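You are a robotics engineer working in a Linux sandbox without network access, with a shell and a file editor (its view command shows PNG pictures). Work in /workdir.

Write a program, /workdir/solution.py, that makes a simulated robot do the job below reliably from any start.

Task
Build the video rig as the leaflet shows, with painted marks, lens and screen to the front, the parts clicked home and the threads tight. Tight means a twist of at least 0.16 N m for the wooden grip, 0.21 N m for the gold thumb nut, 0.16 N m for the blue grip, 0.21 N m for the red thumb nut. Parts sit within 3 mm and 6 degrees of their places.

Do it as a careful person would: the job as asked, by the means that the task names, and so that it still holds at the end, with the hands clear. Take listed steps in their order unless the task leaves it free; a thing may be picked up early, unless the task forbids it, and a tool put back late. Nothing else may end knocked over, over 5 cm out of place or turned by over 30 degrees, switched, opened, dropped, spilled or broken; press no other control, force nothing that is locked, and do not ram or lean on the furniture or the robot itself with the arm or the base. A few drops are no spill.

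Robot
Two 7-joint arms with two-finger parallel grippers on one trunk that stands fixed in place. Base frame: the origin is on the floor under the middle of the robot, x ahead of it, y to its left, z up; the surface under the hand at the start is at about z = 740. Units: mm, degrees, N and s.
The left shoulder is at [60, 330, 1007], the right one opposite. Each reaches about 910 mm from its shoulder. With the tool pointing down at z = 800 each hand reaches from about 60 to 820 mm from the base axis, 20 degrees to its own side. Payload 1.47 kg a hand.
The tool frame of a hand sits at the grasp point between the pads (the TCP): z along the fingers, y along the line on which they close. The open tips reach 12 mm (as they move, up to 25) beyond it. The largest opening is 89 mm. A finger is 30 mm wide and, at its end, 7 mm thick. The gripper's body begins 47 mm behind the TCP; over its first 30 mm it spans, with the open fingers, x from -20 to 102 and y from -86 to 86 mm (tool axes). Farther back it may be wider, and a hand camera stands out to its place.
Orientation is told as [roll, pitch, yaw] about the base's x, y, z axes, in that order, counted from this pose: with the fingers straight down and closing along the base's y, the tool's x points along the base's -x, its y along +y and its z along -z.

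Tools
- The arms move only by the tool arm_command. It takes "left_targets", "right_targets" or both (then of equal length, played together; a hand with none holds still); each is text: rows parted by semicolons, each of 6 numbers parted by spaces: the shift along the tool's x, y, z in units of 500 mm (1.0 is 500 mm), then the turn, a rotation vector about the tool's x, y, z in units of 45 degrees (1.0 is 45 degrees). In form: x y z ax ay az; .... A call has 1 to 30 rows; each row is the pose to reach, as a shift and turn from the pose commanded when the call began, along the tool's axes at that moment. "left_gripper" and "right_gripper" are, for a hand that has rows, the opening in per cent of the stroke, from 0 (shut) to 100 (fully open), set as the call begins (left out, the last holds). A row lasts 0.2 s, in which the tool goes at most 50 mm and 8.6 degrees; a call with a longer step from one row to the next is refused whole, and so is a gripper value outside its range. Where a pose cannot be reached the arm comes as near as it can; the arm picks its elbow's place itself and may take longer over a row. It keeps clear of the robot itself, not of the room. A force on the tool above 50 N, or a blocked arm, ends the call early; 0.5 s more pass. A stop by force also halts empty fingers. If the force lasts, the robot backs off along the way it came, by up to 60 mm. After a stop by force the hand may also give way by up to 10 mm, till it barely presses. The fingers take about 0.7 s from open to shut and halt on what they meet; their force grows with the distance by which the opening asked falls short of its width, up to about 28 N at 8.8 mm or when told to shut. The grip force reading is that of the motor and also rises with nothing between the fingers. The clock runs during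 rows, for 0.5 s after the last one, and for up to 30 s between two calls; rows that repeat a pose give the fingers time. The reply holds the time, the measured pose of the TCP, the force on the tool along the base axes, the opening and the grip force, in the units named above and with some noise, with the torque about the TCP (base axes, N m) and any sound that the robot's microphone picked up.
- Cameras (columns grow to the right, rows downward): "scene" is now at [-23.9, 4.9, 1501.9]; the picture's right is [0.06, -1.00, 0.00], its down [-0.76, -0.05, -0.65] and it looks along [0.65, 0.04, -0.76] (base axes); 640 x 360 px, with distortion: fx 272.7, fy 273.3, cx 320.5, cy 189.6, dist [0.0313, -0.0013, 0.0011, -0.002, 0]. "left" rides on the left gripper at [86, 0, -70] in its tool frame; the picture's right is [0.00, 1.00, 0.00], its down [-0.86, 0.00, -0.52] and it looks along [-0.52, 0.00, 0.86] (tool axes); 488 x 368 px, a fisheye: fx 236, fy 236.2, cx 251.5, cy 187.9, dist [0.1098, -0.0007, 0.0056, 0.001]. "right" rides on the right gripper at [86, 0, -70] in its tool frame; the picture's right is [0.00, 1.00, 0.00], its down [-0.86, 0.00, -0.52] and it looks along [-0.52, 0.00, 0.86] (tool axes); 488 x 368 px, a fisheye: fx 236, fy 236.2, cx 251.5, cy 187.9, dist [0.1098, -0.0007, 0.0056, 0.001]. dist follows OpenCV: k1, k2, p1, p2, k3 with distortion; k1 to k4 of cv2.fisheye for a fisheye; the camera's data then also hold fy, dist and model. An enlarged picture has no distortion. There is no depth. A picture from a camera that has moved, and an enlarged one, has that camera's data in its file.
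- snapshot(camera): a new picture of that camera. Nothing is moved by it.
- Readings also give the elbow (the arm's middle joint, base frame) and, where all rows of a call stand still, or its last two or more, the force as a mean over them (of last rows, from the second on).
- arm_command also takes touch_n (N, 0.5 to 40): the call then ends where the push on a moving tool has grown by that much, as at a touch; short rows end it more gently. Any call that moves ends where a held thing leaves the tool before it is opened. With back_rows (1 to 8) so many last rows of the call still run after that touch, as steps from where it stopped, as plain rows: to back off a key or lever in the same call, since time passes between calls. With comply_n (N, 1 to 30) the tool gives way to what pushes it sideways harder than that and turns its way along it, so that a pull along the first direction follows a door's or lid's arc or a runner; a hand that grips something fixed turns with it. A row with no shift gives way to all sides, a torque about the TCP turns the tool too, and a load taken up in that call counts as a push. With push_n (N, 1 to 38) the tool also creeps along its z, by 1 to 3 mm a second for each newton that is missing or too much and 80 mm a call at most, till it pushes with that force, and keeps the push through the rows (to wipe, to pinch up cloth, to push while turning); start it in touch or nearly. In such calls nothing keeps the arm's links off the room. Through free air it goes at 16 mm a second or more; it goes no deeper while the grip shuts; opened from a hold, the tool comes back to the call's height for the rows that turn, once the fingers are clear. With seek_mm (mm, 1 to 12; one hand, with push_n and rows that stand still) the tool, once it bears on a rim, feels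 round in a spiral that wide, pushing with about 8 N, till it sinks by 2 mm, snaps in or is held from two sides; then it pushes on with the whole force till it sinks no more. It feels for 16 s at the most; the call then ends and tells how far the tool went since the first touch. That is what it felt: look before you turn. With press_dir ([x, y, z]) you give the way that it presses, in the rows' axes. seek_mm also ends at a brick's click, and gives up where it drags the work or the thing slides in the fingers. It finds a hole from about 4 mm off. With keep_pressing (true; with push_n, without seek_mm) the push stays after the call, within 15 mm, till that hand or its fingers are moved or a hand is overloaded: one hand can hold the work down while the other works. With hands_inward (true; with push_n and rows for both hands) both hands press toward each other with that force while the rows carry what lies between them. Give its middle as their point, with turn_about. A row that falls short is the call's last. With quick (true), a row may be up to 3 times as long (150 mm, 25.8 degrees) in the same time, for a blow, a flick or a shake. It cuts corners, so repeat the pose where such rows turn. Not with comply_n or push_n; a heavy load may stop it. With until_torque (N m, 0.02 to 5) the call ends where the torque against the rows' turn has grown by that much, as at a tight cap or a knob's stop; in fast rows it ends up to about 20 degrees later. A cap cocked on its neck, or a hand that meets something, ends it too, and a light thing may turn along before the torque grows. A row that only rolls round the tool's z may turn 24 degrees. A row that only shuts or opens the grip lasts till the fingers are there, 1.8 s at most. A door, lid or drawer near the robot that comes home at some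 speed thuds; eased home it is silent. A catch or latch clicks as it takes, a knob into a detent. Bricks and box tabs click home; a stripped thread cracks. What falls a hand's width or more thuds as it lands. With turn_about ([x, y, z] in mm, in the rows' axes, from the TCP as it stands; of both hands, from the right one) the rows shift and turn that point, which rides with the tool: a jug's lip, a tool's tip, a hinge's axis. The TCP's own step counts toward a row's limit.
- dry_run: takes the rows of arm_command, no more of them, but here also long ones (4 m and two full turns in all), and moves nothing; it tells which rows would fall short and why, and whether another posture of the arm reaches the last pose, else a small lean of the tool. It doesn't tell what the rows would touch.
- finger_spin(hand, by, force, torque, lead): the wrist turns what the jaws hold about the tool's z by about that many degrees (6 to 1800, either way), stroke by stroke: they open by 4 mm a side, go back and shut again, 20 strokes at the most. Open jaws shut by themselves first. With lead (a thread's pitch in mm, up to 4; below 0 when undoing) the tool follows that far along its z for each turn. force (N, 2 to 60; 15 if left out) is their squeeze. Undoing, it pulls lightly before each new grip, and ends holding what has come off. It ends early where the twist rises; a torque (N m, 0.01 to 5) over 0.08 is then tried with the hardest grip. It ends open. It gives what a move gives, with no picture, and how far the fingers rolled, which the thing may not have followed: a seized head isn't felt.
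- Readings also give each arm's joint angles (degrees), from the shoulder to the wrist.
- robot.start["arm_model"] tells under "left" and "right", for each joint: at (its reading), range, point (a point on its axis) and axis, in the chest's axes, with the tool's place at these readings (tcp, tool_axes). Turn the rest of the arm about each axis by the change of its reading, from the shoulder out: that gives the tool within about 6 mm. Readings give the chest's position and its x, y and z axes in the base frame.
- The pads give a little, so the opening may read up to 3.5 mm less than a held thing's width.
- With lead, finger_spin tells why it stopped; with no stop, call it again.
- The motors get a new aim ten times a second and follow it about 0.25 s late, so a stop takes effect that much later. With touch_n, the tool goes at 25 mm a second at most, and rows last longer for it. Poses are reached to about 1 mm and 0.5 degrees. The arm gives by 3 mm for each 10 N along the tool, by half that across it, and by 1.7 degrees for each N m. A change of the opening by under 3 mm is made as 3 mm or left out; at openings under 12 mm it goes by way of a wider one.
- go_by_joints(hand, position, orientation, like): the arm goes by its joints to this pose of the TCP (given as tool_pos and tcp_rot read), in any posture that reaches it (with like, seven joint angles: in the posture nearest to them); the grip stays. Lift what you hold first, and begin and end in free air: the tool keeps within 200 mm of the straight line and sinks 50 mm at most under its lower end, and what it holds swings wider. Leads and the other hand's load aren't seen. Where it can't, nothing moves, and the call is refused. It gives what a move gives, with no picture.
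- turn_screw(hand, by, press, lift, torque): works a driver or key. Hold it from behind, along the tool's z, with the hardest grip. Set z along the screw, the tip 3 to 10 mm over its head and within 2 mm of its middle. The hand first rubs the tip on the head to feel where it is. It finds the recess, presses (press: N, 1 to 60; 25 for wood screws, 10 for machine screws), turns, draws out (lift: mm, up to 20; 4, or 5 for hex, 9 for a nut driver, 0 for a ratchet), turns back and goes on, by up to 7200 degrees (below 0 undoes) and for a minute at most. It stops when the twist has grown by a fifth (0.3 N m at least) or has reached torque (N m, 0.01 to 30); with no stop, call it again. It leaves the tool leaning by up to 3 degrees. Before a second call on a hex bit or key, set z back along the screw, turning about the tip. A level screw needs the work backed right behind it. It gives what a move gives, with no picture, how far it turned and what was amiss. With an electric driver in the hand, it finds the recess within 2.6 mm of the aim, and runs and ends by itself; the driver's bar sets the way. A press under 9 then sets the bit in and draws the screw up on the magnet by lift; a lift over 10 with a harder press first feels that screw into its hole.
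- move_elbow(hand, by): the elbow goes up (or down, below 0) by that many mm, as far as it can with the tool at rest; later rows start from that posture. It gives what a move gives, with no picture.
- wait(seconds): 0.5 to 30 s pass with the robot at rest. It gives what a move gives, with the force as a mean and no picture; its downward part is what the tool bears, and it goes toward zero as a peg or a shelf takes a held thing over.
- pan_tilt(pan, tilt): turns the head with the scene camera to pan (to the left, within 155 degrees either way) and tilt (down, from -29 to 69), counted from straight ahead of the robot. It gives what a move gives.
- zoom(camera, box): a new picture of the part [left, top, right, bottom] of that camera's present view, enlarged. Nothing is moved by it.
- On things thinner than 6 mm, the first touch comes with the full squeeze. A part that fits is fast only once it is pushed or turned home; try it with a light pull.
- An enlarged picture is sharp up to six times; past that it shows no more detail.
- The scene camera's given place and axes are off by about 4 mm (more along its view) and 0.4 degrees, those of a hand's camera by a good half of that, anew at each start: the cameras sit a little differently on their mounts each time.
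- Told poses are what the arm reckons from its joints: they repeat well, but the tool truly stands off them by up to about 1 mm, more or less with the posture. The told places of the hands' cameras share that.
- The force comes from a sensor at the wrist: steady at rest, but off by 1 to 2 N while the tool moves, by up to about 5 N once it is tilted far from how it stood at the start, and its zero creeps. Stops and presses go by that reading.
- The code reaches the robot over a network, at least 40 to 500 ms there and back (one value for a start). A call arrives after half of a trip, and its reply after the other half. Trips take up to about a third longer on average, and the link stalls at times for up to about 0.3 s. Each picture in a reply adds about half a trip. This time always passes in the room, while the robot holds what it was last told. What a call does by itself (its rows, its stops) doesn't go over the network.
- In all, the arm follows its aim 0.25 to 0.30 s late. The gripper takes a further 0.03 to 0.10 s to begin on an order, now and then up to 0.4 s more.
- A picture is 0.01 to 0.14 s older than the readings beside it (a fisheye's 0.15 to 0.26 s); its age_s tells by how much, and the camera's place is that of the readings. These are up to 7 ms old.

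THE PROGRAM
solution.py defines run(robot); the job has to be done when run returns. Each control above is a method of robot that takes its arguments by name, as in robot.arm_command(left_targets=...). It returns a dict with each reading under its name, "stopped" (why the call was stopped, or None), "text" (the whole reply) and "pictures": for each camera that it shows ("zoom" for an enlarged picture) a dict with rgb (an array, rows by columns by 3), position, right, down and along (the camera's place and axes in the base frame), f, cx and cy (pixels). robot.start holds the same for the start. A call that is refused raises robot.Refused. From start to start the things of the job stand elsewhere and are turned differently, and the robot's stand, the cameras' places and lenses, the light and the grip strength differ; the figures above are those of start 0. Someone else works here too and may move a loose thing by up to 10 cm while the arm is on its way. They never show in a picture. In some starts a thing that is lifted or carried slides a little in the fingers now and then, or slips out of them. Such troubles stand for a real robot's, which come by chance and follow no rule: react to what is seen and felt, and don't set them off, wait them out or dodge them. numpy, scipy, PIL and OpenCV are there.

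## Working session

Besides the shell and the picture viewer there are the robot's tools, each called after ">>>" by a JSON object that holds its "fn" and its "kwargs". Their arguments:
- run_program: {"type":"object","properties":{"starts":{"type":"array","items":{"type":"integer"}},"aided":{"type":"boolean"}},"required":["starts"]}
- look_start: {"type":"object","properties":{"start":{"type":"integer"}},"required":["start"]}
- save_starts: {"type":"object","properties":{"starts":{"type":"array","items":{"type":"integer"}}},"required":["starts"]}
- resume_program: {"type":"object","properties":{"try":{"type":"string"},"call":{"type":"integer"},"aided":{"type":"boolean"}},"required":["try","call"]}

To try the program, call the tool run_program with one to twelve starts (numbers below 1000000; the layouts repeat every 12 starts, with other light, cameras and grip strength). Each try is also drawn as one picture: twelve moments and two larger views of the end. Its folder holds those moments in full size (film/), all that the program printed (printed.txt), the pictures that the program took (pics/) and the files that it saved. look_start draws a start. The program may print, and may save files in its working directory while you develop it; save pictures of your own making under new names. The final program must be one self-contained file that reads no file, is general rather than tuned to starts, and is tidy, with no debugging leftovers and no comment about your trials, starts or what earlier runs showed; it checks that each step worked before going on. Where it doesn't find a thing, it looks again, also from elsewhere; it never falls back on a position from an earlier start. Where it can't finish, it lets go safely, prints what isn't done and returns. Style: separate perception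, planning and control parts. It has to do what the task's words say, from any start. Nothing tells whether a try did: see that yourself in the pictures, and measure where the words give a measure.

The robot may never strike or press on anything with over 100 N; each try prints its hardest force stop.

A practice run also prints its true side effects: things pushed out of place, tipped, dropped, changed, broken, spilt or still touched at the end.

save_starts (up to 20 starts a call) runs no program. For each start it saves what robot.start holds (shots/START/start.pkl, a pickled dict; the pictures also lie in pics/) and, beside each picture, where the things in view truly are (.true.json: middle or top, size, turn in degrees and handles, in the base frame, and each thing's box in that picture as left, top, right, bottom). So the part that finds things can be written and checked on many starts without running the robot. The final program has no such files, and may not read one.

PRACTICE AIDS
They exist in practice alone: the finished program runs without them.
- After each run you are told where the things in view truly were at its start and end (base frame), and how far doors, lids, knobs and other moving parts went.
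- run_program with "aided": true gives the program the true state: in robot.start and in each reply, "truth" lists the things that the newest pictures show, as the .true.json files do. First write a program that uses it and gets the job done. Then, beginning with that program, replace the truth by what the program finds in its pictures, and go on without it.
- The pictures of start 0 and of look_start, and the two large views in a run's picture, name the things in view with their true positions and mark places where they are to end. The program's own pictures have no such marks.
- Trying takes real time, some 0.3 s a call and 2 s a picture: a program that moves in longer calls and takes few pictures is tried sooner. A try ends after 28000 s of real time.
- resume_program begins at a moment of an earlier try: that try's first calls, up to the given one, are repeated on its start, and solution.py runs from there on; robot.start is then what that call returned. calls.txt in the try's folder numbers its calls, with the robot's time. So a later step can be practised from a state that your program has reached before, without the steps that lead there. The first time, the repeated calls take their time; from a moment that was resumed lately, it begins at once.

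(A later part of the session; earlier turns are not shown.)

View /workdir/runs/031_start35/film.png

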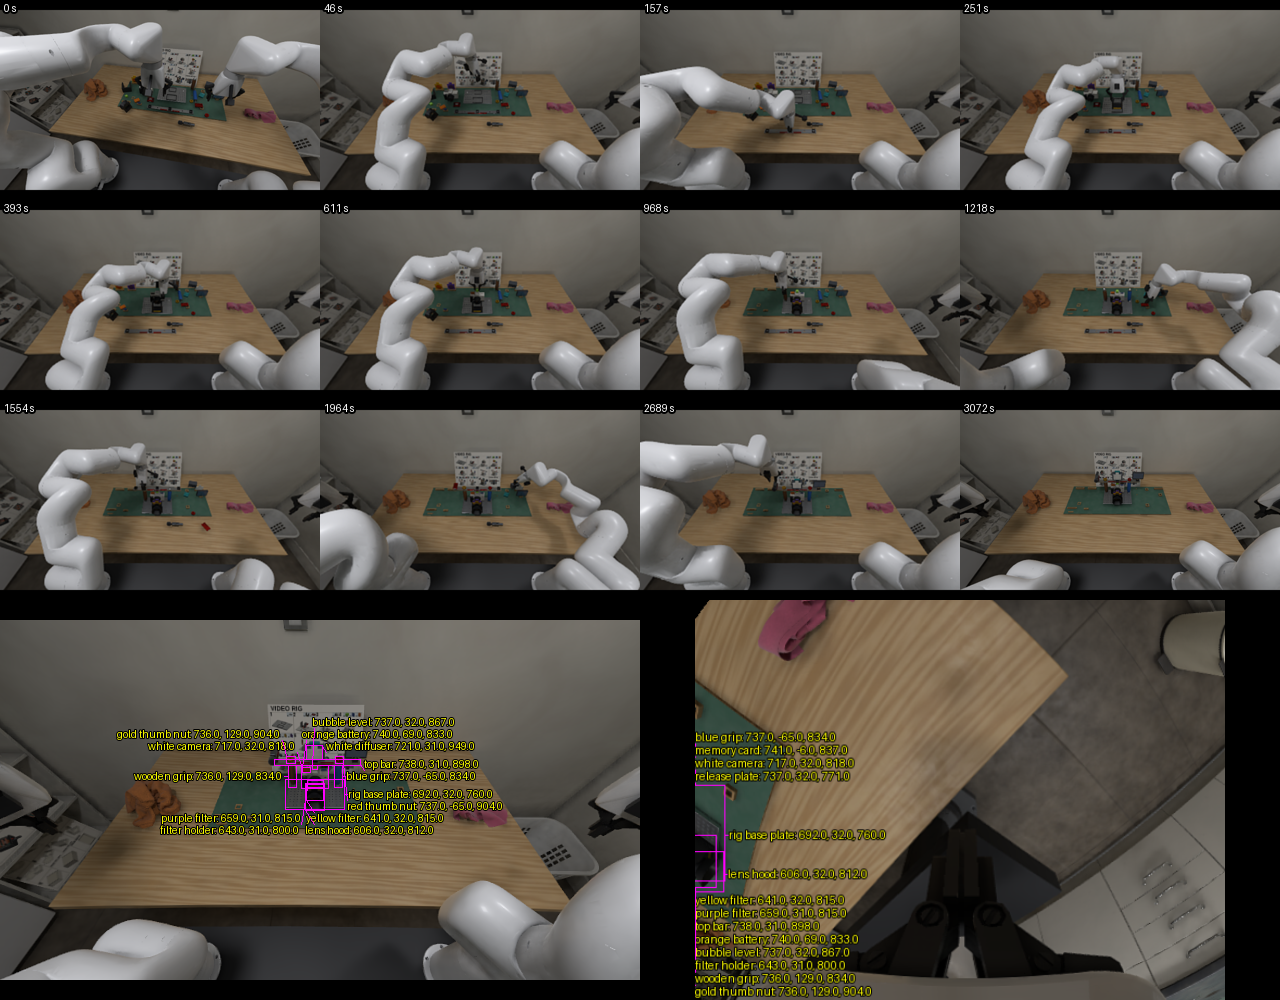

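```bash
cd /workdir && awk '$1>=1013 && $1<=1304' runs/031_start35/log.txt | grep -vE "^[0-9]+ +(rig|facing)" | cut -c1-175 | head -230
```

```text
1013  atseat teal battery sup 0.95 col 0.89  None
1013  pair seat-nominal (1.0 -1.3 -0.1) (0.1 -0.0 0.0) held-seat (-0.1 0.2 0.3) (0.3 -0.2 0.4)
1013  INSPECT teal battery fast True (0.2 0.3 0.5)
1013 CHECKPOINT 19 t 2410 cpu 383
1013 ===== microphone
1013 PLAN microphone left y 20.8 lean 2/0 final cost 1.2 centre (-6.2 0.0 21.2)
1015    l r18 gripper=35.7 (416.6 -94.7 841.2) (-0.4 1.8 86.1) F (0.7 2.2 -0.1)  w 32.1
1017  recheck microp (419.1 -98.3 754.8) up(0.00 -0.00 1.00) yaw -94  moved(1.3) v5/3
1018    l r1  (420.1 -98.6 818.9) (-0.3 0.4 85.7) F (0.4 1.7 -0.1)  w 32.1
1019    l r8 touch_n=4 (419.2 -97.7 780.3) (0.4 0.5 86.5) F (0.5 2.0 0.0)  w 32.1
1020    l r1 gripper=12.1 (419.2 -97.8 780.6) (0.4 0.5 86.5) F (0.6 1.9 0.1)  w 21.9
1021    l r4 touch_n=6.1 (418.7 -97.6 808.3) (0.4 0.5 86.5) F (0.7 2.2 -0.8)  w 21.9
1023    l r23  (630.7 189.9 998.3) (-0.1 0.6 179.8) F (0.7 2.0 -0.4)  w 21.9
1025  inhand sup 0.82 seen 502 d (0.5 1.0 -0.3) (-0.5 1.5 0.2) doubt (0.4 0.3 0.4 0.6 0.3 0.2) 
1025  pair seat-nominal (0.3 -1.4 0.1) (-0.0 0.0 -0.2) held-seat (-4.3 -1.2 39.8) (-0.4 -1.8 0.3)
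1026    l r4  (636.1 190.1 973.4) (-0.5 -1.4 179.5) F (0.6 2.0 -0.5)  w 21.9
1028  inhand sup 0.79 seen 506 d (0.1 0.0 -0.2) (0.1 0.2 -0.0) doubt (0.4 0.3 0.4 0.6 0.4 0.2) 
1028  pair seat-nominal (0.4 1.0 0.2) (-0.1 0.0 -0.4) held-seat (0.7 -3.5 14.6) (0.1 0.1 0.2)
1029    l r2  (635.2 194.0 973.2) (-0.5 -1.4 179.5) F (0.8 2.0 -0.6)  w 21.9
1031  inhand sup 0.79 seen 498 d (-0.1 0.3 -0.7) (-0.0 0.2 0.3) doubt (0.4 0.3 0.4 0.6 0.4 0.2) 
1031  pair seat-nominal (0.7 1.0 0.2) (-0.0 0.1 -0.1) held-seat (-0.7 -0.1 14.8) (-0.1 -0.1 -0.2)
1031  insert rise 0 tool at seat (636.0 194.1 958.4)
1032    l r1  @(0.1 0.3 10.8) (-0.5 -1.4 179.5) F (0.5 1.9 -0.6)  w 21.9
1033    l r8 touch_n=3 @(0.6 0.4 8.1) (-0.5 -1.3 179.5) F (0.6 1.9 0.9)  w 21.9 touch6
1034    l r8 push_n=4 @(0.4 0.3 7.9) (-0.5 -1.0 179.5) F (1.1 2.0 3.2) T-0.25 0.01 -0.01 w 21.9
1035    l r8 push_n=9 @(0.2 0.2 7.6) (-0.6 -0.4 179.6) F (1.1 2.3 8.5) T-0.18 -0.15 0.00 w 21.9
1036    l r8 push_n=15 @(0.0 -0.2 6.8) (-0.9 -0.2 179.7) F (0.6 1.9 14.4) T-0.17 -0.11 0.01 w 21.9
1037    l r6 push_n=6.3 @(0.3 -0.3 7.1) (-0.9 -0.8 179.7) F (0.7 2.2 6.9) T-0.24 -0.09 0.00 w 21.9
1038    l r6 push_n=2.6 @(0.0 -0.1 7.2) (-0.8 -1.0 179.6) F (1.6 2.0 2.6) T-0.27 -0.01 -0.02 w 21.9
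1039    l r6 push_n=1 @(-0.5 0.1 7.7) (-0.8 -1.4 179.6) F (0.5 1.9 0.5) T-0.25 0.11 -0.01 w 21.9
1040    l r1 touch_n=6.1 @(-1.1 0.1 10.8) (-0.8 -1.5 179.6) F (0.6 2.1 -0.8)  w 21.9
1041    l r1  @(1.7 0.6 11.0) (-0.3 -1.4 179.6) F (0.7 1.8 -0.6)  w 21.9
1042    l r8 touch_n=3 @(1.2 0.4 7.5) (-0.3 -1.3 179.6) F (0.5 2.3 0.1)  w 21.9 touch5
1043    l r8 push_n=4 @(1.3 -0.1 7.2) (-0.9 -1.1 179.7) F (-0.7 2.3 4.0) T-0.22 0.06 0.03 w 21.9
1044    l r8 push_n=9 @(1.0 -0.3 7.0) (-0.9 -0.3 179.6) F (-0.6 1.9 7.7) T-0.24 -0.06 0.00 w 21.9
1045    l r8 push_n=15 @(1.0 -0.5 6.9) (-1.2 -0.3 179.6) F (-1.0 2.3 15.1) T-0.10 0.04 0.02 w 21.9
1046    l r6 push_n=6.3 @(0.8 0.0 7.0) (-0.6 -0.3 179.3) F (0.6 1.5 6.2) T-0.21 0.00 -0.01 w 21.9
1047    l r6 push_n=2.6 @(0.3 0.1 7.1) (-0.6 -0.6 179.4) F (1.4 2.0 2.3) T-0.24 -0.05 -0.01 w 21.9
1048    l r6 push_n=1 @(0.0 0.0 7.2) (-0.6 -0.8 179.4) F (0.6 1.8 0.1) T-0.29 0.07 -0.01 w 21.9
1049    l r1 touch_n=6.1 @(-0.2 0.2 11.4) (-0.6 -0.8 179.4) F (0.7 1.9 -0.6)  w 21.9
1050    l r1  @(0.1 1.3 10.1) (-0.6 -1.9 179.9) F (0.5 1.7 -0.5)  w 21.9
1051    l r7 touch_n=3 @(0.2 1.3 7.6) (-0.6 -1.8 179.9) F (0.7 1.8 0.4)  w 21.9 touch4
1052    l r8 push_n=4 @(-0.1 1.2 7.2) (-0.6 -1.0 179.9) F (1.0 2.1 3.4) T-0.26 -0.01 0.00 w 21.9
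1053    l r8 push_n=9 @(-0.2 1.2 7.1) (-0.6 -0.5 179.8) F (1.1 1.4 7.2) T-0.24 -0.17 -0.02 w 21.9
1054    l r8 push_n=15 @(-0.4 0.8 6.9) (-1.1 -0.3 179.8) F (0.3 2.1 14.6) T-0.15 -0.03 0.00 w 21.9
1055    l r6 push_n=6.3 @(-0.4 0.9 7.1) (-1.0 -0.6 179.7) F (2.6 1.2 6.0) T-0.25 -0.18 -0.04 w 21.9
1056    l r6 push_n=2.6 @(-0.4 1.1 7.4) (-1.0 -1.1 179.8) F (1.3 1.1 2.5) T-0.28 -0.03 -0.03 w 21.9
1057    l r6 push_n=1 @(-0.8 1.2 7.5) (-1.1 -1.4 179.8) F (0.6 1.9 0.6) T-0.25 0.05 0.00 w 21.9
1058    l r1 touch_n=6.1 @(-1.4 1.2 11.3) (-1.1 -1.5 179.8) F (0.8 1.9 -0.6)  w 21.9
1059    l r1  @(-1.0 0.4 11.0) (-0.6 -1.5 179.8) F (0.5 1.9 -0.6)  w 21.9
1060    l r8 touch_n=3 @(-0.4 0.3 7.6) (-0.6 -1.5 179.8) F (0.3 1.9 0.5)  w 21.9 touch6
1061    l r8 push_n=4 @(-0.5 0.2 7.4) (-0.6 -1.1 179.9) F (0.7 2.0 3.2) T-0.24 -0.03 0.00 w 21.9
1062    l r8 push_n=9 @(-0.9 0.2 7.0) (-0.7 -0.3 179.9) F (1.1 1.4 7.2) T-0.25 -0.01 0.00 w 21.9
1063    l r8 push_n=15 @(-0.9 -0.3 6.8) (-1.4 -0.4 179.8) F (1.5 1.7 12.9) T-0.20 -0.19 0.01 w 21.9
1064    l r6 push_n=6.3 @(-0.8 -0.2 7.1) (-1.4 -0.9 179.7) F (2.9 1.2 5.5) T-0.27 -0.18 -0.04 w 21.9
1065    l r6 push_n=2.6 @(-0.7 -0.1 7.3) (-1.3 -1.4 179.8) F (1.8 1.1 2.8) T-0.29 -0.04 -0.03 w 21.9
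1066    l r6 push_n=1 @(-1.3 0.0 7.5) (-1.4 -1.8 179.9) F (0.2 2.2 0.6) T-0.29 0.07 0.01 w 21.9
1067    l r1 touch_n=6.1 @(-1.6 -0.1 11.6) (-1.4 -1.8 179.9) F (0.6 1.9 -0.8)  w 21.9
1068    l r1  @(-0.2 -0.2 9.8) (-0.2 -1.9 179.8) F (0.6 1.8 -0.8)  w 21.9
1069    l r7 touch_n=3 @(0.1 -1.9 6.1) (-0.6 -1.6 179.7) F (0.5 0.8 -0.3)  w 21.9 touch6
1070    l r8 push_n=4 @(0.3 -2.6 5.3) (-0.5 -1.2 179.6) F (1.4 0.1 2.7) T-0.36 0.00 -0.06 w 21.9
1071    l r8 push_n=9 @(0.5 -3.7 1.2) (-0.4 -1.1 179.7) F (0.0 1.3 8.6) T-0.36 0.06 -0.02 w 21.9
1072    l r8 push_n=10 @(0.5 -3.7 1.1) (-0.4 -0.9 179.8) F (0.8 1.5 9.5) T-0.38 0.01 -0.01 w 21.9
1073    l r8 push_n=15 @(0.3 -3.7 0.9) (-0.5 -0.6 179.8) F (0.6 1.8 14.1) T-0.31 0.02 0.00 w 21.9
1074    l r8 push_n=20 @(-0.3 -3.5 -0.3) (-0.3 -0.4 179.8) F (0.7 2.2 18.8) T-0.38 0.06 -0.02 w 21.9 heard: snap
1075    l r6 push_n=8.4 @(-0.4 -3.4 -0.2) (-0.2 -0.4 179.8) F (1.8 1.1 8.9) T-0.33 0.06 -0.02 w 21.9
1076    l r6 push_n=3.5 @(-0.2 -3.5 -0.2) (-0.3 -0.6 179.8) F (1.6 1.7 2.9) T-0.33 -0.03 -0.02 w 21.9
1077    l r6 push_n=1 @(-0.1 -3.5 -0.2) (-0.3 -0.7 179.8) F (0.8 2.3 0.5) T-0.30 -0.03 0.00 w 21.9
1077  inserted True clicks 11 height -0.1
1078    l r1 gripper=30.1 (635.5 190.2 957.8) (-0.3 -0.7 179.8) F (0.7 2.3 -0.2)  w 26.7
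1079    l r3  (636.0 189.8 1002.8) (-0.3 -0.7 179.8) F (0.9 1.9 -0.2)  w 26.7
1081  atseat microphone sup 0.78 col 0.92  None
1081  pair seat-nominal (-0.0 1.4 -0.0) (-0.0 0.0 -0.7) held-seat (0.4 -3.6 0.4) (-0.5 -1.7 0.7)
1081  INSPECT microphone fast True (3.6 0.4 1.9)
1083    l r17 gripper=100.0 (637.5 201.7 1097.5) (0.0 -5.7 -60.1) F (0.6 1.8 -0.2)  w 88.8
1086    l r26 gripper=100.0 (539.1 175.4 1054.5) (-35.1 21.8 128.7) F (0.9 2.0 -0.1)  w 88.8
1088    l r3  (531.2 173.7 1051.3) (-41.5 14.4 117.4) F (1.1 2.1 -0.1)  w 88.8
1091    l r20  (298.7 619.6 1058.7) (0.2 -0.2 -129.9) F (0.9 1.7 -0.5)  w 88.8
1092  atseat microphone sup 0.65 col 0.90  None
1092  pair seat-nominal (0.3 1.7 -0.2) (-0.1 -0.0 -0.1) held-seat (0.3 -4.1 1.0) (-0.5 -1.5 0.5)
1092  INSPECT microphone fast True (4.1 1.0 1.7)
1092 PLAN microphone left y 20.8 lean 2/0 final cost 1.4 centre (-6.2 0.0 21.2)
1094    l r15 gripper=35.7 (634.4 190.5 1018.2) (0.4 1.7 179.9) F (0.8 2.0 -0.1)  w 31.6
1096  recheck microp (636.1 189.7 933.2) up(0.03 -0.04 1.00) yaw -0  moved(0.4) v2/0
1097    l r1  (634.0 192.2 995.7) (1.9 1.7 179.5) F (0.7 2.0 -0.5)  w 31.6
1098    l r8 touch_n=4 (635.0 190.4 959.1) (2.4 1.7 179.5) F (0.9 1.8 -0.3)  w 31.6
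1099    l r1 gripper=12.1 (635.3 191.4 960.1) (2.3 1.7 180.0) F (0.8 4.4 0.3)  w 21.9
1100    l r4 touch_n=6.1 (634.8 191.6 960.1) (2.3 1.6 -180.0) F (-0.5 3.6 0.0)  w 21.9 touch2
1101    l r3  (634.8 191.6 960.1) (2.3 1.7 -180.0) F (0.2 2.7 -0.3)  w 21.9
1102    l r4 touch_n=6.1 (634.5 191.8 960.0) (2.3 1.6 -179.9) F (-0.5 2.6 -0.4)  w 21.9 touch2
1103    l r1 touch_n=6 (634.5 191.7 959.9) (2.2 1.7 180.0) F (-2.9 4.0 1.7)  w 21.9
1104    l r1 gripper=30.1 (634.5 191.6 960.0) (2.2 1.7 -180.0) F (0.6 1.7 -0.3)  w 27.3
1104 TROUBLE in take : it is caught on something
1105    l r3  (633.5 191.8 1003.3) (2.2 2.2 179.5) F (0.7 1.6 -0.4)  w 27.3
1107    l r17 gripper=100.0 (637.3 182.8 1097.3) (0.0 -5.9 59.8) F (0.7 1.6 -0.2)  w 88.8
1110    l r26 gripper=100.0 (537.6 207.6 1054.8) (35.0 21.7 -128.5) F (1.2 1.8 0.3)  w 88.8
1112    l r3  (530.2 210.1 1050.9) (41.3 14.3 -117.4) F (1.3 1.9 -0.2)  w 88.8
1115    l r13  (300.1 619.4 1060.4) (0.1 0.2 -129.9) F (0.8 1.8 -0.2)  w 88.8
1116  atseat microphone sup 0.66 col 0.86  None
1116  pair seat-nominal (0.9 0.8 0.0) (-0.2 -0.0 -0.6) held-seat (-0.2 -3.2 1.1) (0.5 -1.3 0.4)
1116  INSPECT microphone fast True (3.2 1.1 1.5)
1118    l r15 gripper=0.0 (640.7 193.3 977.7) (0.0 0.2 179.2) F (0.9 1.6 -0.2)  w 0.0
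1118  press at (641.4 193.9 967.7)
1119    l r9 touch_n=3 (640.9 193.5 968.6) (0.0 0.2 179.3) F (0.7 1.8 0.4)  w 0.0 touch9
1120    l r8 push_n=7 (641.0 193.5 968.5) (0.1 0.2 179.3) F (0.2 2.3 7.4) T-0.25 0.24 -0.01 w 0.0
1121    l r8 push_n=15 (641.0 193.7 968.5) (0.4 0.1 179.3) F (1.2 1.4 13.8) T-0.24 0.13 -0.01 w 0.0
1122    l r8 push_n=23 (640.9 193.7 968.4) (0.3 0.2 179.3) F (1.6 2.0 22.2) T-0.26 0.16 -0.03 w 0.0
1123    l r8 push_n=30 (641.0 193.7 968.3) (0.3 0.1 179.3) F (0.8 1.6 30.7) T-0.26 0.25 -0.01 w 0.0
1124    l r8 push_n=36 (641.1 193.8 968.3) (0.4 0.0 179.2) F (1.6 1.8 36.3) T-0.25 0.14 0.02 w 0.0
1125    l r6 push_n=15.1 (640.7 193.7 968.5) (0.3 0.2 179.3) F (3.3 1.3 15.6) T-0.26 0.15 -0.02 w 0.0
1126    l r6 push_n=6.4 (641.1 193.6 968.5) (0.2 -0.2 179.3) F (2.4 0.9 6.4) T-0.28 0.03 -0.01 w 0.0
1127    l r6 push_n=2.7 (640.9 193.6 968.6) (0.3 0.0 179.3) F (2.0 1.9 3.1) T-0.27 0.15 -0.02 w 0.0
1128    l r6 push_n=1 (640.4 193.6 968.7) (0.2 -0.3 179.3) F (1.4 1.9 0.8) T-0.26 0.14 -0.01 w 0.0
1129    l r4  (639.9 193.6 1013.0) (0.2 -0.3 179.3) F (0.8 1.6 -0.4)  w 0.0
1129  pressed 1.0 clicks 11
1131  atseat microphone sup 0.74 col 0.95  None
1131  pair seat-nominal (0.0 1.5 0.1) (-0.0 -0.0 -0.4) held-seat (0.1 -3.4 0.4) (-0.3 -1.1 0.3)
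1131  INSPECT microphone fast True (3.5 0.4 1.2)
1133    l r12 gripper=100.0 (643.5 201.9 1097.3) (-0.1 -5.5 -100.0) F (0.8 1.7 -0.1)  w 88.8
1136    l r26 gripper=100.0 (551.4 246.8 1053.8) (-35.5 21.7 88.6) F (0.8 1.8 -0.1)  w 88.8
1138    l r3  (544.5 250.0 1050.8) (-41.8 14.5 77.7) F (1.5 1.9 -0.2)  w 88.8
1141    l r25  (301.7 621.8 1058.8) (0.2 -0.4 -130.2) F (1.1 1.5 -0.2)  w 88.8
1142  atseat microphone sup 0.65 col 0.91  None
1142  pair seat-nominal (0.1 0.7 -0.1) (-0.1 0.0 -0.1) held-seat (0.2 -3.6 0.8) (-0.2 -1.3 0.3)
1142  INSPECT microphone fast True (3.6 0.8 1.4)
1142 PLAN microphone left y 20.8 lean 16/15 final cost 2.1 centre (-15.0 0.0 22.4)
1144    l r15 gripper=35.7 (602.6 190.6 1016.7) (-0.1 16.3 179.8) F (1.0 2.1 -0.3)  w 31.6
1146  recheck microp (635.5 188.5 935.3) up(0.07 -0.26 0.96) yaw -1  moved(2.6) v2/0
1146 PLAN microphone left y 20.8 lean 16/0 final cost 1.7 centre (-12.2 0.0 22.7)
1148    l r4 gripper=35.7 (622.9 211.7 1019.5) (15.3 4.3 179.8) F (1.1 1.9 -0.4)  w 31.6
1150  recheck microp (634.6 189.7 933.4) up(0.03 0.03 1.00) yaw 0  moved(2.4) v2/2
1150 PLAN microphone left y 20.8 lean 17/15 final cost 2.1 centre (-15.0 0.0 22.4)
1152    l r4 gripper=35.7 (601.4 187.1 1016.9) (-1.7 16.4 179.5) F (1.2 1.9 -0.2)  w 31.6
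1154  recheck microp (635.3 189.5 933.7) up(0.03 0.02 1.00) yaw -0  moved(0.8) v4/2
1155    l r1  (609.2 188.1 996.4) (-1.3 17.1 179.6) F (1.1 1.9 -0.4)  w 31.6
1156    l r8 touch_n=4 (619.8 189.0 960.9) (-1.2 17.1 179.7) F (1.1 1.7 -0.1)  w 31.6
1157    l r1  (619.8 189.0 959.9) (-1.8 17.1 179.5) F (1.3 2.0 -0.4)  w 31.6
1158    l r1 gripper=12.1 (620.7 190.3 960.2) (-1.9 16.9 179.6) F (3.1 3.8 0.3)  w 21.9
1159    l r4 touch_n=6.1 (619.8 190.7 960.5) (-1.9 16.7 179.8) F (0.6 4.1 -0.2)  w 21.9 touch2
1160    l r3  (619.8 190.8 960.4) (-1.8 16.8 179.8) F (1.5 2.9 -0.3)  w 21.9
1161    l r4 touch_n=6.1 (619.3 191.0 960.5) (-1.8 16.7 179.9) F (-0.3 2.8 -0.3)  w 21.9 touch2
1162    l r1 touch_n=6 (619.3 191.1 960.5) (-1.5 16.9 179.8) F (-2.5 5.0 0.2)  w 21.9
1163    l r1 gripper=30.1 (619.3 191.0 960.6) (-1.5 16.9 179.8) F (1.2 2.0 -0.4)  w 26.7
1163 TROUBLE in take : it is caught on something
1164    l r3  (606.5 187.7 1002.5) (-1.6 16.9 179.4) F (1.0 2.1 -0.5)  w 26.7
1166    l r16 gripper=100.0 (639.6 204.3 1097.1) (0.2 -6.1 -80.3) F (1.2 1.7 -0.3)  w 88.8
1169    l r26 gripper=100.0 (538.7 213.6 1055.3) (-35.2 21.5 108.5) F (1.5 2.1 -0.3)  w 88.8
1171    l r3  (531.2 214.5 1051.6) (-41.7 14.7 97.3) F (1.5 1.9 -0.2)  w 88.8
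1174    l r23  (298.9 620.0 1061.1) (0.0 0.0 -129.8) F (1.2 1.6 -0.5)  w 88.8
1175  atseat microphone sup 0.66 col 0.89  None
1175  pair seat-nominal (0.3 0.7 0.1) (-0.1 0.0 -0.1) held-seat (0.4 -3.8 0.6) (-0.2 -1.5 0.3)
1175  INSPECT microphone fast True (3.8 0.6 1.6)
1175 PLAN microphone left y 20.8 lean 2/0 final cost 2.3 centre (33.6 0.0 18.9)
1177    l r16 gripper=35.7 (671.7 189.9 1018.1) (0.3 1.3 -179.7) F (1.1 1.7 -0.3)  w 31.6
1179  recheck microp (633.4 190.5 933.6) up(0.03 -0.01 1.00) yaw 0  moved(0.4) v2/0
1180    l r1  (674.1 191.3 998.2) (0.2 1.9 -179.7) F (1.3 2.0 -0.7)  w 31.6
1181    l r8 touch_n=4 (674.3 191.2 961.8) (0.2 2.0 -179.7) F (1.1 1.9 -0.3)  w 31.6
1182    l r1  (673.9 191.4 960.6) (0.2 2.0 -179.7) F (1.2 1.9 -0.5)  w 31.6
1183    l r1 gripper=12.1 (674.4 191.8 960.3) (0.0 2.0 -179.7) F (0.8 3.9 -0.3)  w 21.9
1184    l r4 touch_n=6.1 (674.1 191.9 960.3) (0.0 2.0 -179.7) F (0.8 4.4 -0.4)  w 21.9 touch2
1185    l r3  (674.1 192.0 960.3) (0.1 2.0 -179.7) F (1.1 3.1 -0.4)  w 21.9
1186    l r4 touch_n=6.1 (673.4 192.4 960.6) (0.1 2.1 -179.7) F (-1.0 2.8 -0.4)  w 21.9 touch2
1187    l r1 touch_n=6 (673.9 192.4 960.5) (0.0 1.9 -179.7) F (-3.5 5.0 -0.4)  w 21.9
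1188    l r1 gripper=30.1 (673.8 192.4 960.5) (0.0 1.9 -179.7) F (1.3 1.7 -0.4)  w 26.7
1188 TROUBLE in take : it is caught on something
1189    l r4  (673.6 191.4 1005.0) (0.5 1.8 -179.7) F (1.0 1.9 -0.7)  w 26.7
1191    l r10 gripper=100.0 (623.1 166.1 1094.3) (0.1 9.5 -119.7) F (1.3 2.0 -0.6)  w 88.8
1194    l r26 gripper=100.0 (636.9 282.7 1062.9) (-11.5 31.6 71.9) F (1.0 1.7 -0.4)  w 88.8
1196    l r4  (638.4 296.5 1059.4) (-24.9 29.9 49.4) F (1.4 1.6 -0.4)  w 88.8
1199    l r25  (325.4 596.5 1060.5) (2.4 -1.9 -142.8) F (1.2 1.8 -0.4)  w 88.8
1201    l r3  (300.2 620.4 1059.9) (0.3 -0.1 -130.1) F (1.3 1.8 -0.3)  w 88.8
1202  atseat microphone sup 0.69 col 0.90  None
1202  pair seat-nominal (-0.3 1.3 -0.1) (-0.1 0.0 -0.2) held-seat (0.6 -3.7 0.6) (0.0 -1.4 0.4)
1202  INSPECT microphone fast True (3.7 0.6 1.5)
1202 PLAN microphone left y 20.8 lean 14/15 final cost 2.7 centre (-11.6 0.0 23.6)
1204    l r15 gripper=35.7 (640.0 191.8 1020.2) (-0.3 -13.7 -179.5) F (1.1 1.7 -0.5)  w 31.6
1206  recheck microp (632.9 190.8 933.5) up(0.04 0.01 1.00) yaw 0  moved(0.4) v2/0
1207    l r1  (634.2 190.8 1001.4) (-0.3 -13.0 -179.5) F (1.3 1.8 -0.9)  w 31.6
1208    l r8 touch_n=4 (625.5 190.6 965.5) (-0.3 -12.5 -179.5) F (1.3 1.7 -0.6)  w 31.6
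1209    l r1  (625.6 190.2 964.0) (-0.3 -12.5 180.0) F (1.4 1.8 -0.6)  w 31.6
1210    l r1 gripper=12.1 (625.6 191.6 964.2) (-0.5 -12.5 -179.9) F (1.1 4.2 -0.2)  w 21.9
1211    l r4 touch_n=6.1 (625.5 191.7 964.2) (-0.5 -12.5 -179.9) F (1.3 3.5 -0.9)  w 21.9 touch2
1212    l r3  (625.4 191.7 964.2) (-0.4 -12.5 -179.9) F (1.5 3.0 -0.6)  w 21.9
1213    l r4 touch_n=6.1 (625.3 191.8 964.2) (-0.4 -12.6 -179.9) F (0.7 2.4 -0.6)  w 21.9 touch2
1214    l r1 touch_n=6 (625.5 191.8 964.2) (-0.4 -12.8 -179.8) F (0.7 4.1 -0.7)  w 21.9
1215    l r1 gripper=30.1 (625.6 190.6 964.0) (-0.3 -12.8 -179.8) F (1.4 1.8 -0.6)  w 26.7
1215 TROUBLE in take : it is caught on something
1216    l r4  (635.8 190.6 1008.4) (-0.3 -12.8 -179.7) F (1.3 1.8 -0.8)  w 26.7
1218    l r19 gripper=100.0 (634.0 184.7 1096.6) (0.1 -5.6 59.9) F (1.2 2.0 -0.6)  w 88.8
1221    l r26 gripper=100.0 (535.0 208.7 1055.0) (35.6 21.8 -128.2) F (1.8 1.8 -0.5)  w 88.8
1223    l r3  (527.2 211.0 1051.0) (41.9 14.6 -117.0) F (1.6 2.0 -0.5)  w 88.8
1226    l r13  (302.1 621.0 1061.5) (-0.2 0.1 -130.2) F (1.6 1.5 -0.6)  w 88.8
1227  atseat microphone sup 0.68 col 0.85  None
1227  pair seat-nominal (1.2 1.0 -0.1) (-0.2 -0.0 -0.6) held-seat (0.0 -3.3 1.1) (0.4 -1.4 0.4)
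1227  INSPECT microphone fast True (3.3 1.1 1.5)
1229    l r15 gripper=0.0 (638.1 194.7 977.3) (0.1 -0.1 179.9) F (1.2 2.2 -0.6)  w 0.0
1229  press at (638.6 195.0 967.6)
1230    l r8 touch_n=3 (639.3 194.6 968.6) (0.1 -0.1 179.9) F (1.1 1.9 -0.4)  w 0.0 touch8
1231    l r8 push_n=7 (639.2 194.6 968.5) (0.2 0.2 179.9) F (1.2 1.6 6.6) T-0.29 0.34 0.01 w 0.0
1232    l r8 push_n=15 (639.5 194.7 968.4) (0.4 0.0 179.9) F (0.0 2.6 15.5) T-0.24 0.31 -0.02 w 0.0
1233    l r8 push_n=23 (639.4 194.6 968.3) (0.1 0.0 180.0) F (1.4 2.6 22.7) T-0.30 0.23 -0.01 w 0.0
1234    l r8 push_n=30 (639.6 194.7 968.3) (0.3 -0.1 179.9) F (1.0 2.4 30.7) T-0.27 0.24 0.04 w 0.0
1235    l r8 push_n=36 (639.2 194.7 968.2) (0.3 0.2 179.9) F (2.8 1.4 35.4) T-0.29 0.28 0.01 w 0.0
1236    l r6 push_n=15.1 (639.2 194.7 968.4) (0.4 0.1 179.9) F (2.6 1.8 16.1) T-0.29 0.25 0.01 w 0.0
1237    l r6 push_n=6.4 (639.4 194.6 968.5) (0.1 -0.1 179.8) F (2.2 0.4 7.0) T-0.32 0.19 0.02 w 0.0
1238    l r6 push_n=2.7 (639.0 194.7 968.5) (0.1 0.1 179.8) F (3.3 1.2 2.4) T-0.33 0.23 0.00 w 0.0
1239    l r6 push_n=1 (638.9 195.2 968.5) (0.0 -0.2 179.9) F (1.4 1.8 0.7) T-0.31 0.24 0.00 w 0.0
1240    l r4  (638.6 195.1 1013.1) (0.0 -0.2 179.8) F (1.8 2.0 -0.6)  w 0.0
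1240  pressed 0.9 clicks 11
1242  atseat microphone sup 0.81 col 0.94  None
1242  pair seat-nominal (0.1 1.3 0.0) (-0.0 -0.0 -0.3) held-seat (0.3 -3.5 0.5) (-0.5 -1.3 0.1)
1242  INSPECT microphone fast True (3.5 0.5 1.4)
1244    l r15 gripper=100.0 (636.9 183.0 1097.6) (0.1 -5.8 80.5) F (1.3 1.7 -0.4)  w 88.8
1247    l r26 gripper=100.0 (535.7 173.7 1053.9) (35.4 21.5 -108.8) F (1.8 1.9 -0.1)  w 88.8
1249    l r3  (527.7 172.5 1050.4) (41.9 14.5 -97.6) F (1.8 2.2 -0.3)  w 88.8
1252    l r14  (299.9 620.2 1060.7) (-0.2 -0.1 -129.9) F (1.6 1.9 -0.6)  w 88.8
1253  atseat microphone sup 0.72 col 0.90  None
1253  pair seat-nominal (0.3 1.4 0.1) (-0.1 -0.0 -0.3) held-seat (0.5 -3.6 0.5) (0.1 -1.3 0.3)
1253  INSPECT microphone fast True (3.7 0.5 1.4)
1253 PLAN microphone left y 20.8 lean 16/15 final cost 2.8 centre (13.7 0.0 23.5)
1255    l r15 gripper=35.7 (635.4 190.4 1022.9) (0.1 16.4 -179.5) F (1.7 2.1 0.1)  w 31.6
1257  recheck microp (632.6 190.8 933.7) up(0.03 0.00 1.00) yaw 0  moved(0.7) v2/0
1258    l r1  (641.3 190.9 1004.1) (0.2 16.8 -179.8) F (1.6 2.4 0.2)  w 31.6
1259    l r8 touch_n=4 (651.8 191.0 963.9) (-0.4 16.6 -179.8) F (1.6 2.1 -0.2)  w 31.6
1260    l r1  (652.7 191.0 965.1) (-0.1 16.6 -179.4) F (1.7 1.9 -0.3)  w 31.6
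1261    l r1 gripper=12.1 (652.7 191.8 965.3) (-0.4 16.6 -179.5) F (1.0 4.7 0.1)  w 21.9
1262    l r4 touch_n=6.1 (652.4 192.0 965.3) (-0.3 16.5 -179.5) F (0.9 4.9 -0.1)  w 21.9 touch2
1263    l r3  (652.3 192.0 965.3) (-0.3 16.6 -179.5) F (1.5 3.4 -0.3)  w 21.9
1264    l r4 touch_n=6.1 (651.9 192.4 965.3) (-0.2 16.5 -179.4) F (-0.7 2.8 -0.3)  w 21.9 touch2
1265    l r1 touch_n=6 (652.1 192.3 965.3) (-0.3 16.4 -179.4) F (-2.5 5.1 -0.3)  w 21.9
```

```bash
cd /workdir && grep -n "def label" -A8 src/b_parts.py; grep -n "def card_model" -A14 src/b_parts.py; grep -n "class Part" -A62 src/b_parts.py
```

```text
218:def label(size):
219-    return ([-size[0] / 2], span(size[1] * 0.6), (size[2] - 16, size[2] - 6)), None, 0.15
220-
221-
222-ORANGE, TEAL, CARD = (14.6, 29.7, 43.7), (14.4, 39.5, 47.5), (2.1, 23.8, 31.7)
223-ROUND = 24
224-PLATE = Part("base plate", plate_model(), fixed=True)
225-KIT = [
226-    Part("filter holder", holder_model(), "base plate", (FRONT_X, 0, 12), 7.5,
62:def card_model(size, colour):
63-    return box(span(size[0]), span(size[1]), (0, size[2]), colour)
64-
65-
66-def tabbed_model(size, tab, colour):
67-    return card_model(size, colour) + box(span(size[0]), span(tab[0]), (size[2], tab[1]), colour)
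68-
69-
70-def filter_model(colour):
71-    glass = disc(0, (0, 39.6), -2.5, 25.3, None) + disc(0, (0, 39.6), 2.5, 25.3, None)
72-    return tabbed_model((4.8, 63.6, 73.4), (25.5, 91.4), colour) + glass
73-
74-
75-def hood_model():
76-    a = np.arange(32) * np.pi / 16
138:class Part:
139-    """A kind of thing, and how it goes into the rig."""
140-    name: str
141-    model: list
142-    parent: str = None
143-    seat: tuple = (0, 0, 0)     # its place in the parent's frame
144-    entry: float = 0.0          # how far it goes into or over its parent
145-    joint: str = "click"        # "click", "thread" or "slide"
146-    turns: int = 1              # in how many turns about z it looks the same
147-    press: tuple = ()           # the point on its top where it is pressed home
148-    mark: tuple = None          # the box of the mark on its front, its colour (None: any contrast) and its share of the box
149-    tight: float = 0.0          # the twist that its thread needs
150-    travel: float = 0.0         # how far its thread draws it down
151-    tender: tuple = ()          # faces (axis, place) that are not to be gripped
152-    give: float = 0.4           # the pads bear on what lies this near to a face
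153-    fixed: bool = False         # it is always found upright
154-
155-    @cached_property
156-    def shape(self):
157-        return Shape(self.model)
158-
159-    @cached_property
160-    def bulk(self):
161-        """Its centre of mass and a guess of its weight."""
162-        axes = [np.linspace(a, b, 25)[1::2] for a, b in zip(self.shape.low, self.shape.high)]
163-        grid = np.array(list(itertools.product(*axes)))
164-        inside = self.shape.distance(grid) < 0
165-        return grid[inside].mean(0), inside.mean() * np.prod(self.shape.high - self.shape.low) * 1e-5
166-
167-    @cached_property
168-    def spins(self):
169-        """The turns that leave it as it is."""
170-        return pose(R=rot(np.outer(np.arange(self.turns) * 360 / self.turns, Z)))
171-
172-    def _similar(self, turns, same, slack, share):
173-        """Those of the turns about its middle that change its form by little; none of them repeats another."""
174-        found = []
175-        for T in turned(np.eye(4), turns, self.shape.middle):
176-            known = np.array([np.eye(4)] + found)[:, None, None] @ np.array(same)[:, None] @ self.spins
177-            if gap(known, T)[1].min() > 20 and np.mean(self.shape.distance(apply(T, self.shape.skin)) > slack) < share:
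178-                found.append(T)
179-        return found
180-
181-    @cached_property
182-    def twins(self):
183-        """The half turns after which only its mark tells the difference; no turn comes first."""
184-        return [np.eye(4)] + (self._similar(180 * np.array([Z, X, Y]), [np.eye(4)], 1.7, 0.06) if self.mark else [])
185-
186-    @cached_property
187-    def lookalikes(self):
188-        """The turns after which it could be taken for itself at a glance."""
189-        return self._similar(Rotation.create_group("O").as_rotvec(degrees=True), self.twins, 4, 0.2)
190-
191-    @cached_property
192-    def mark_place(self):
193-        return np.array([np.mean(limits) for limits in self.mark[0]])
194-
195-    @cached_property
196-    def mark_normal(self):
197-        return -X if len(self.mark[0][0]) == 1 else Z
198-
199-    @cached_property
200-    def faces(self):
```

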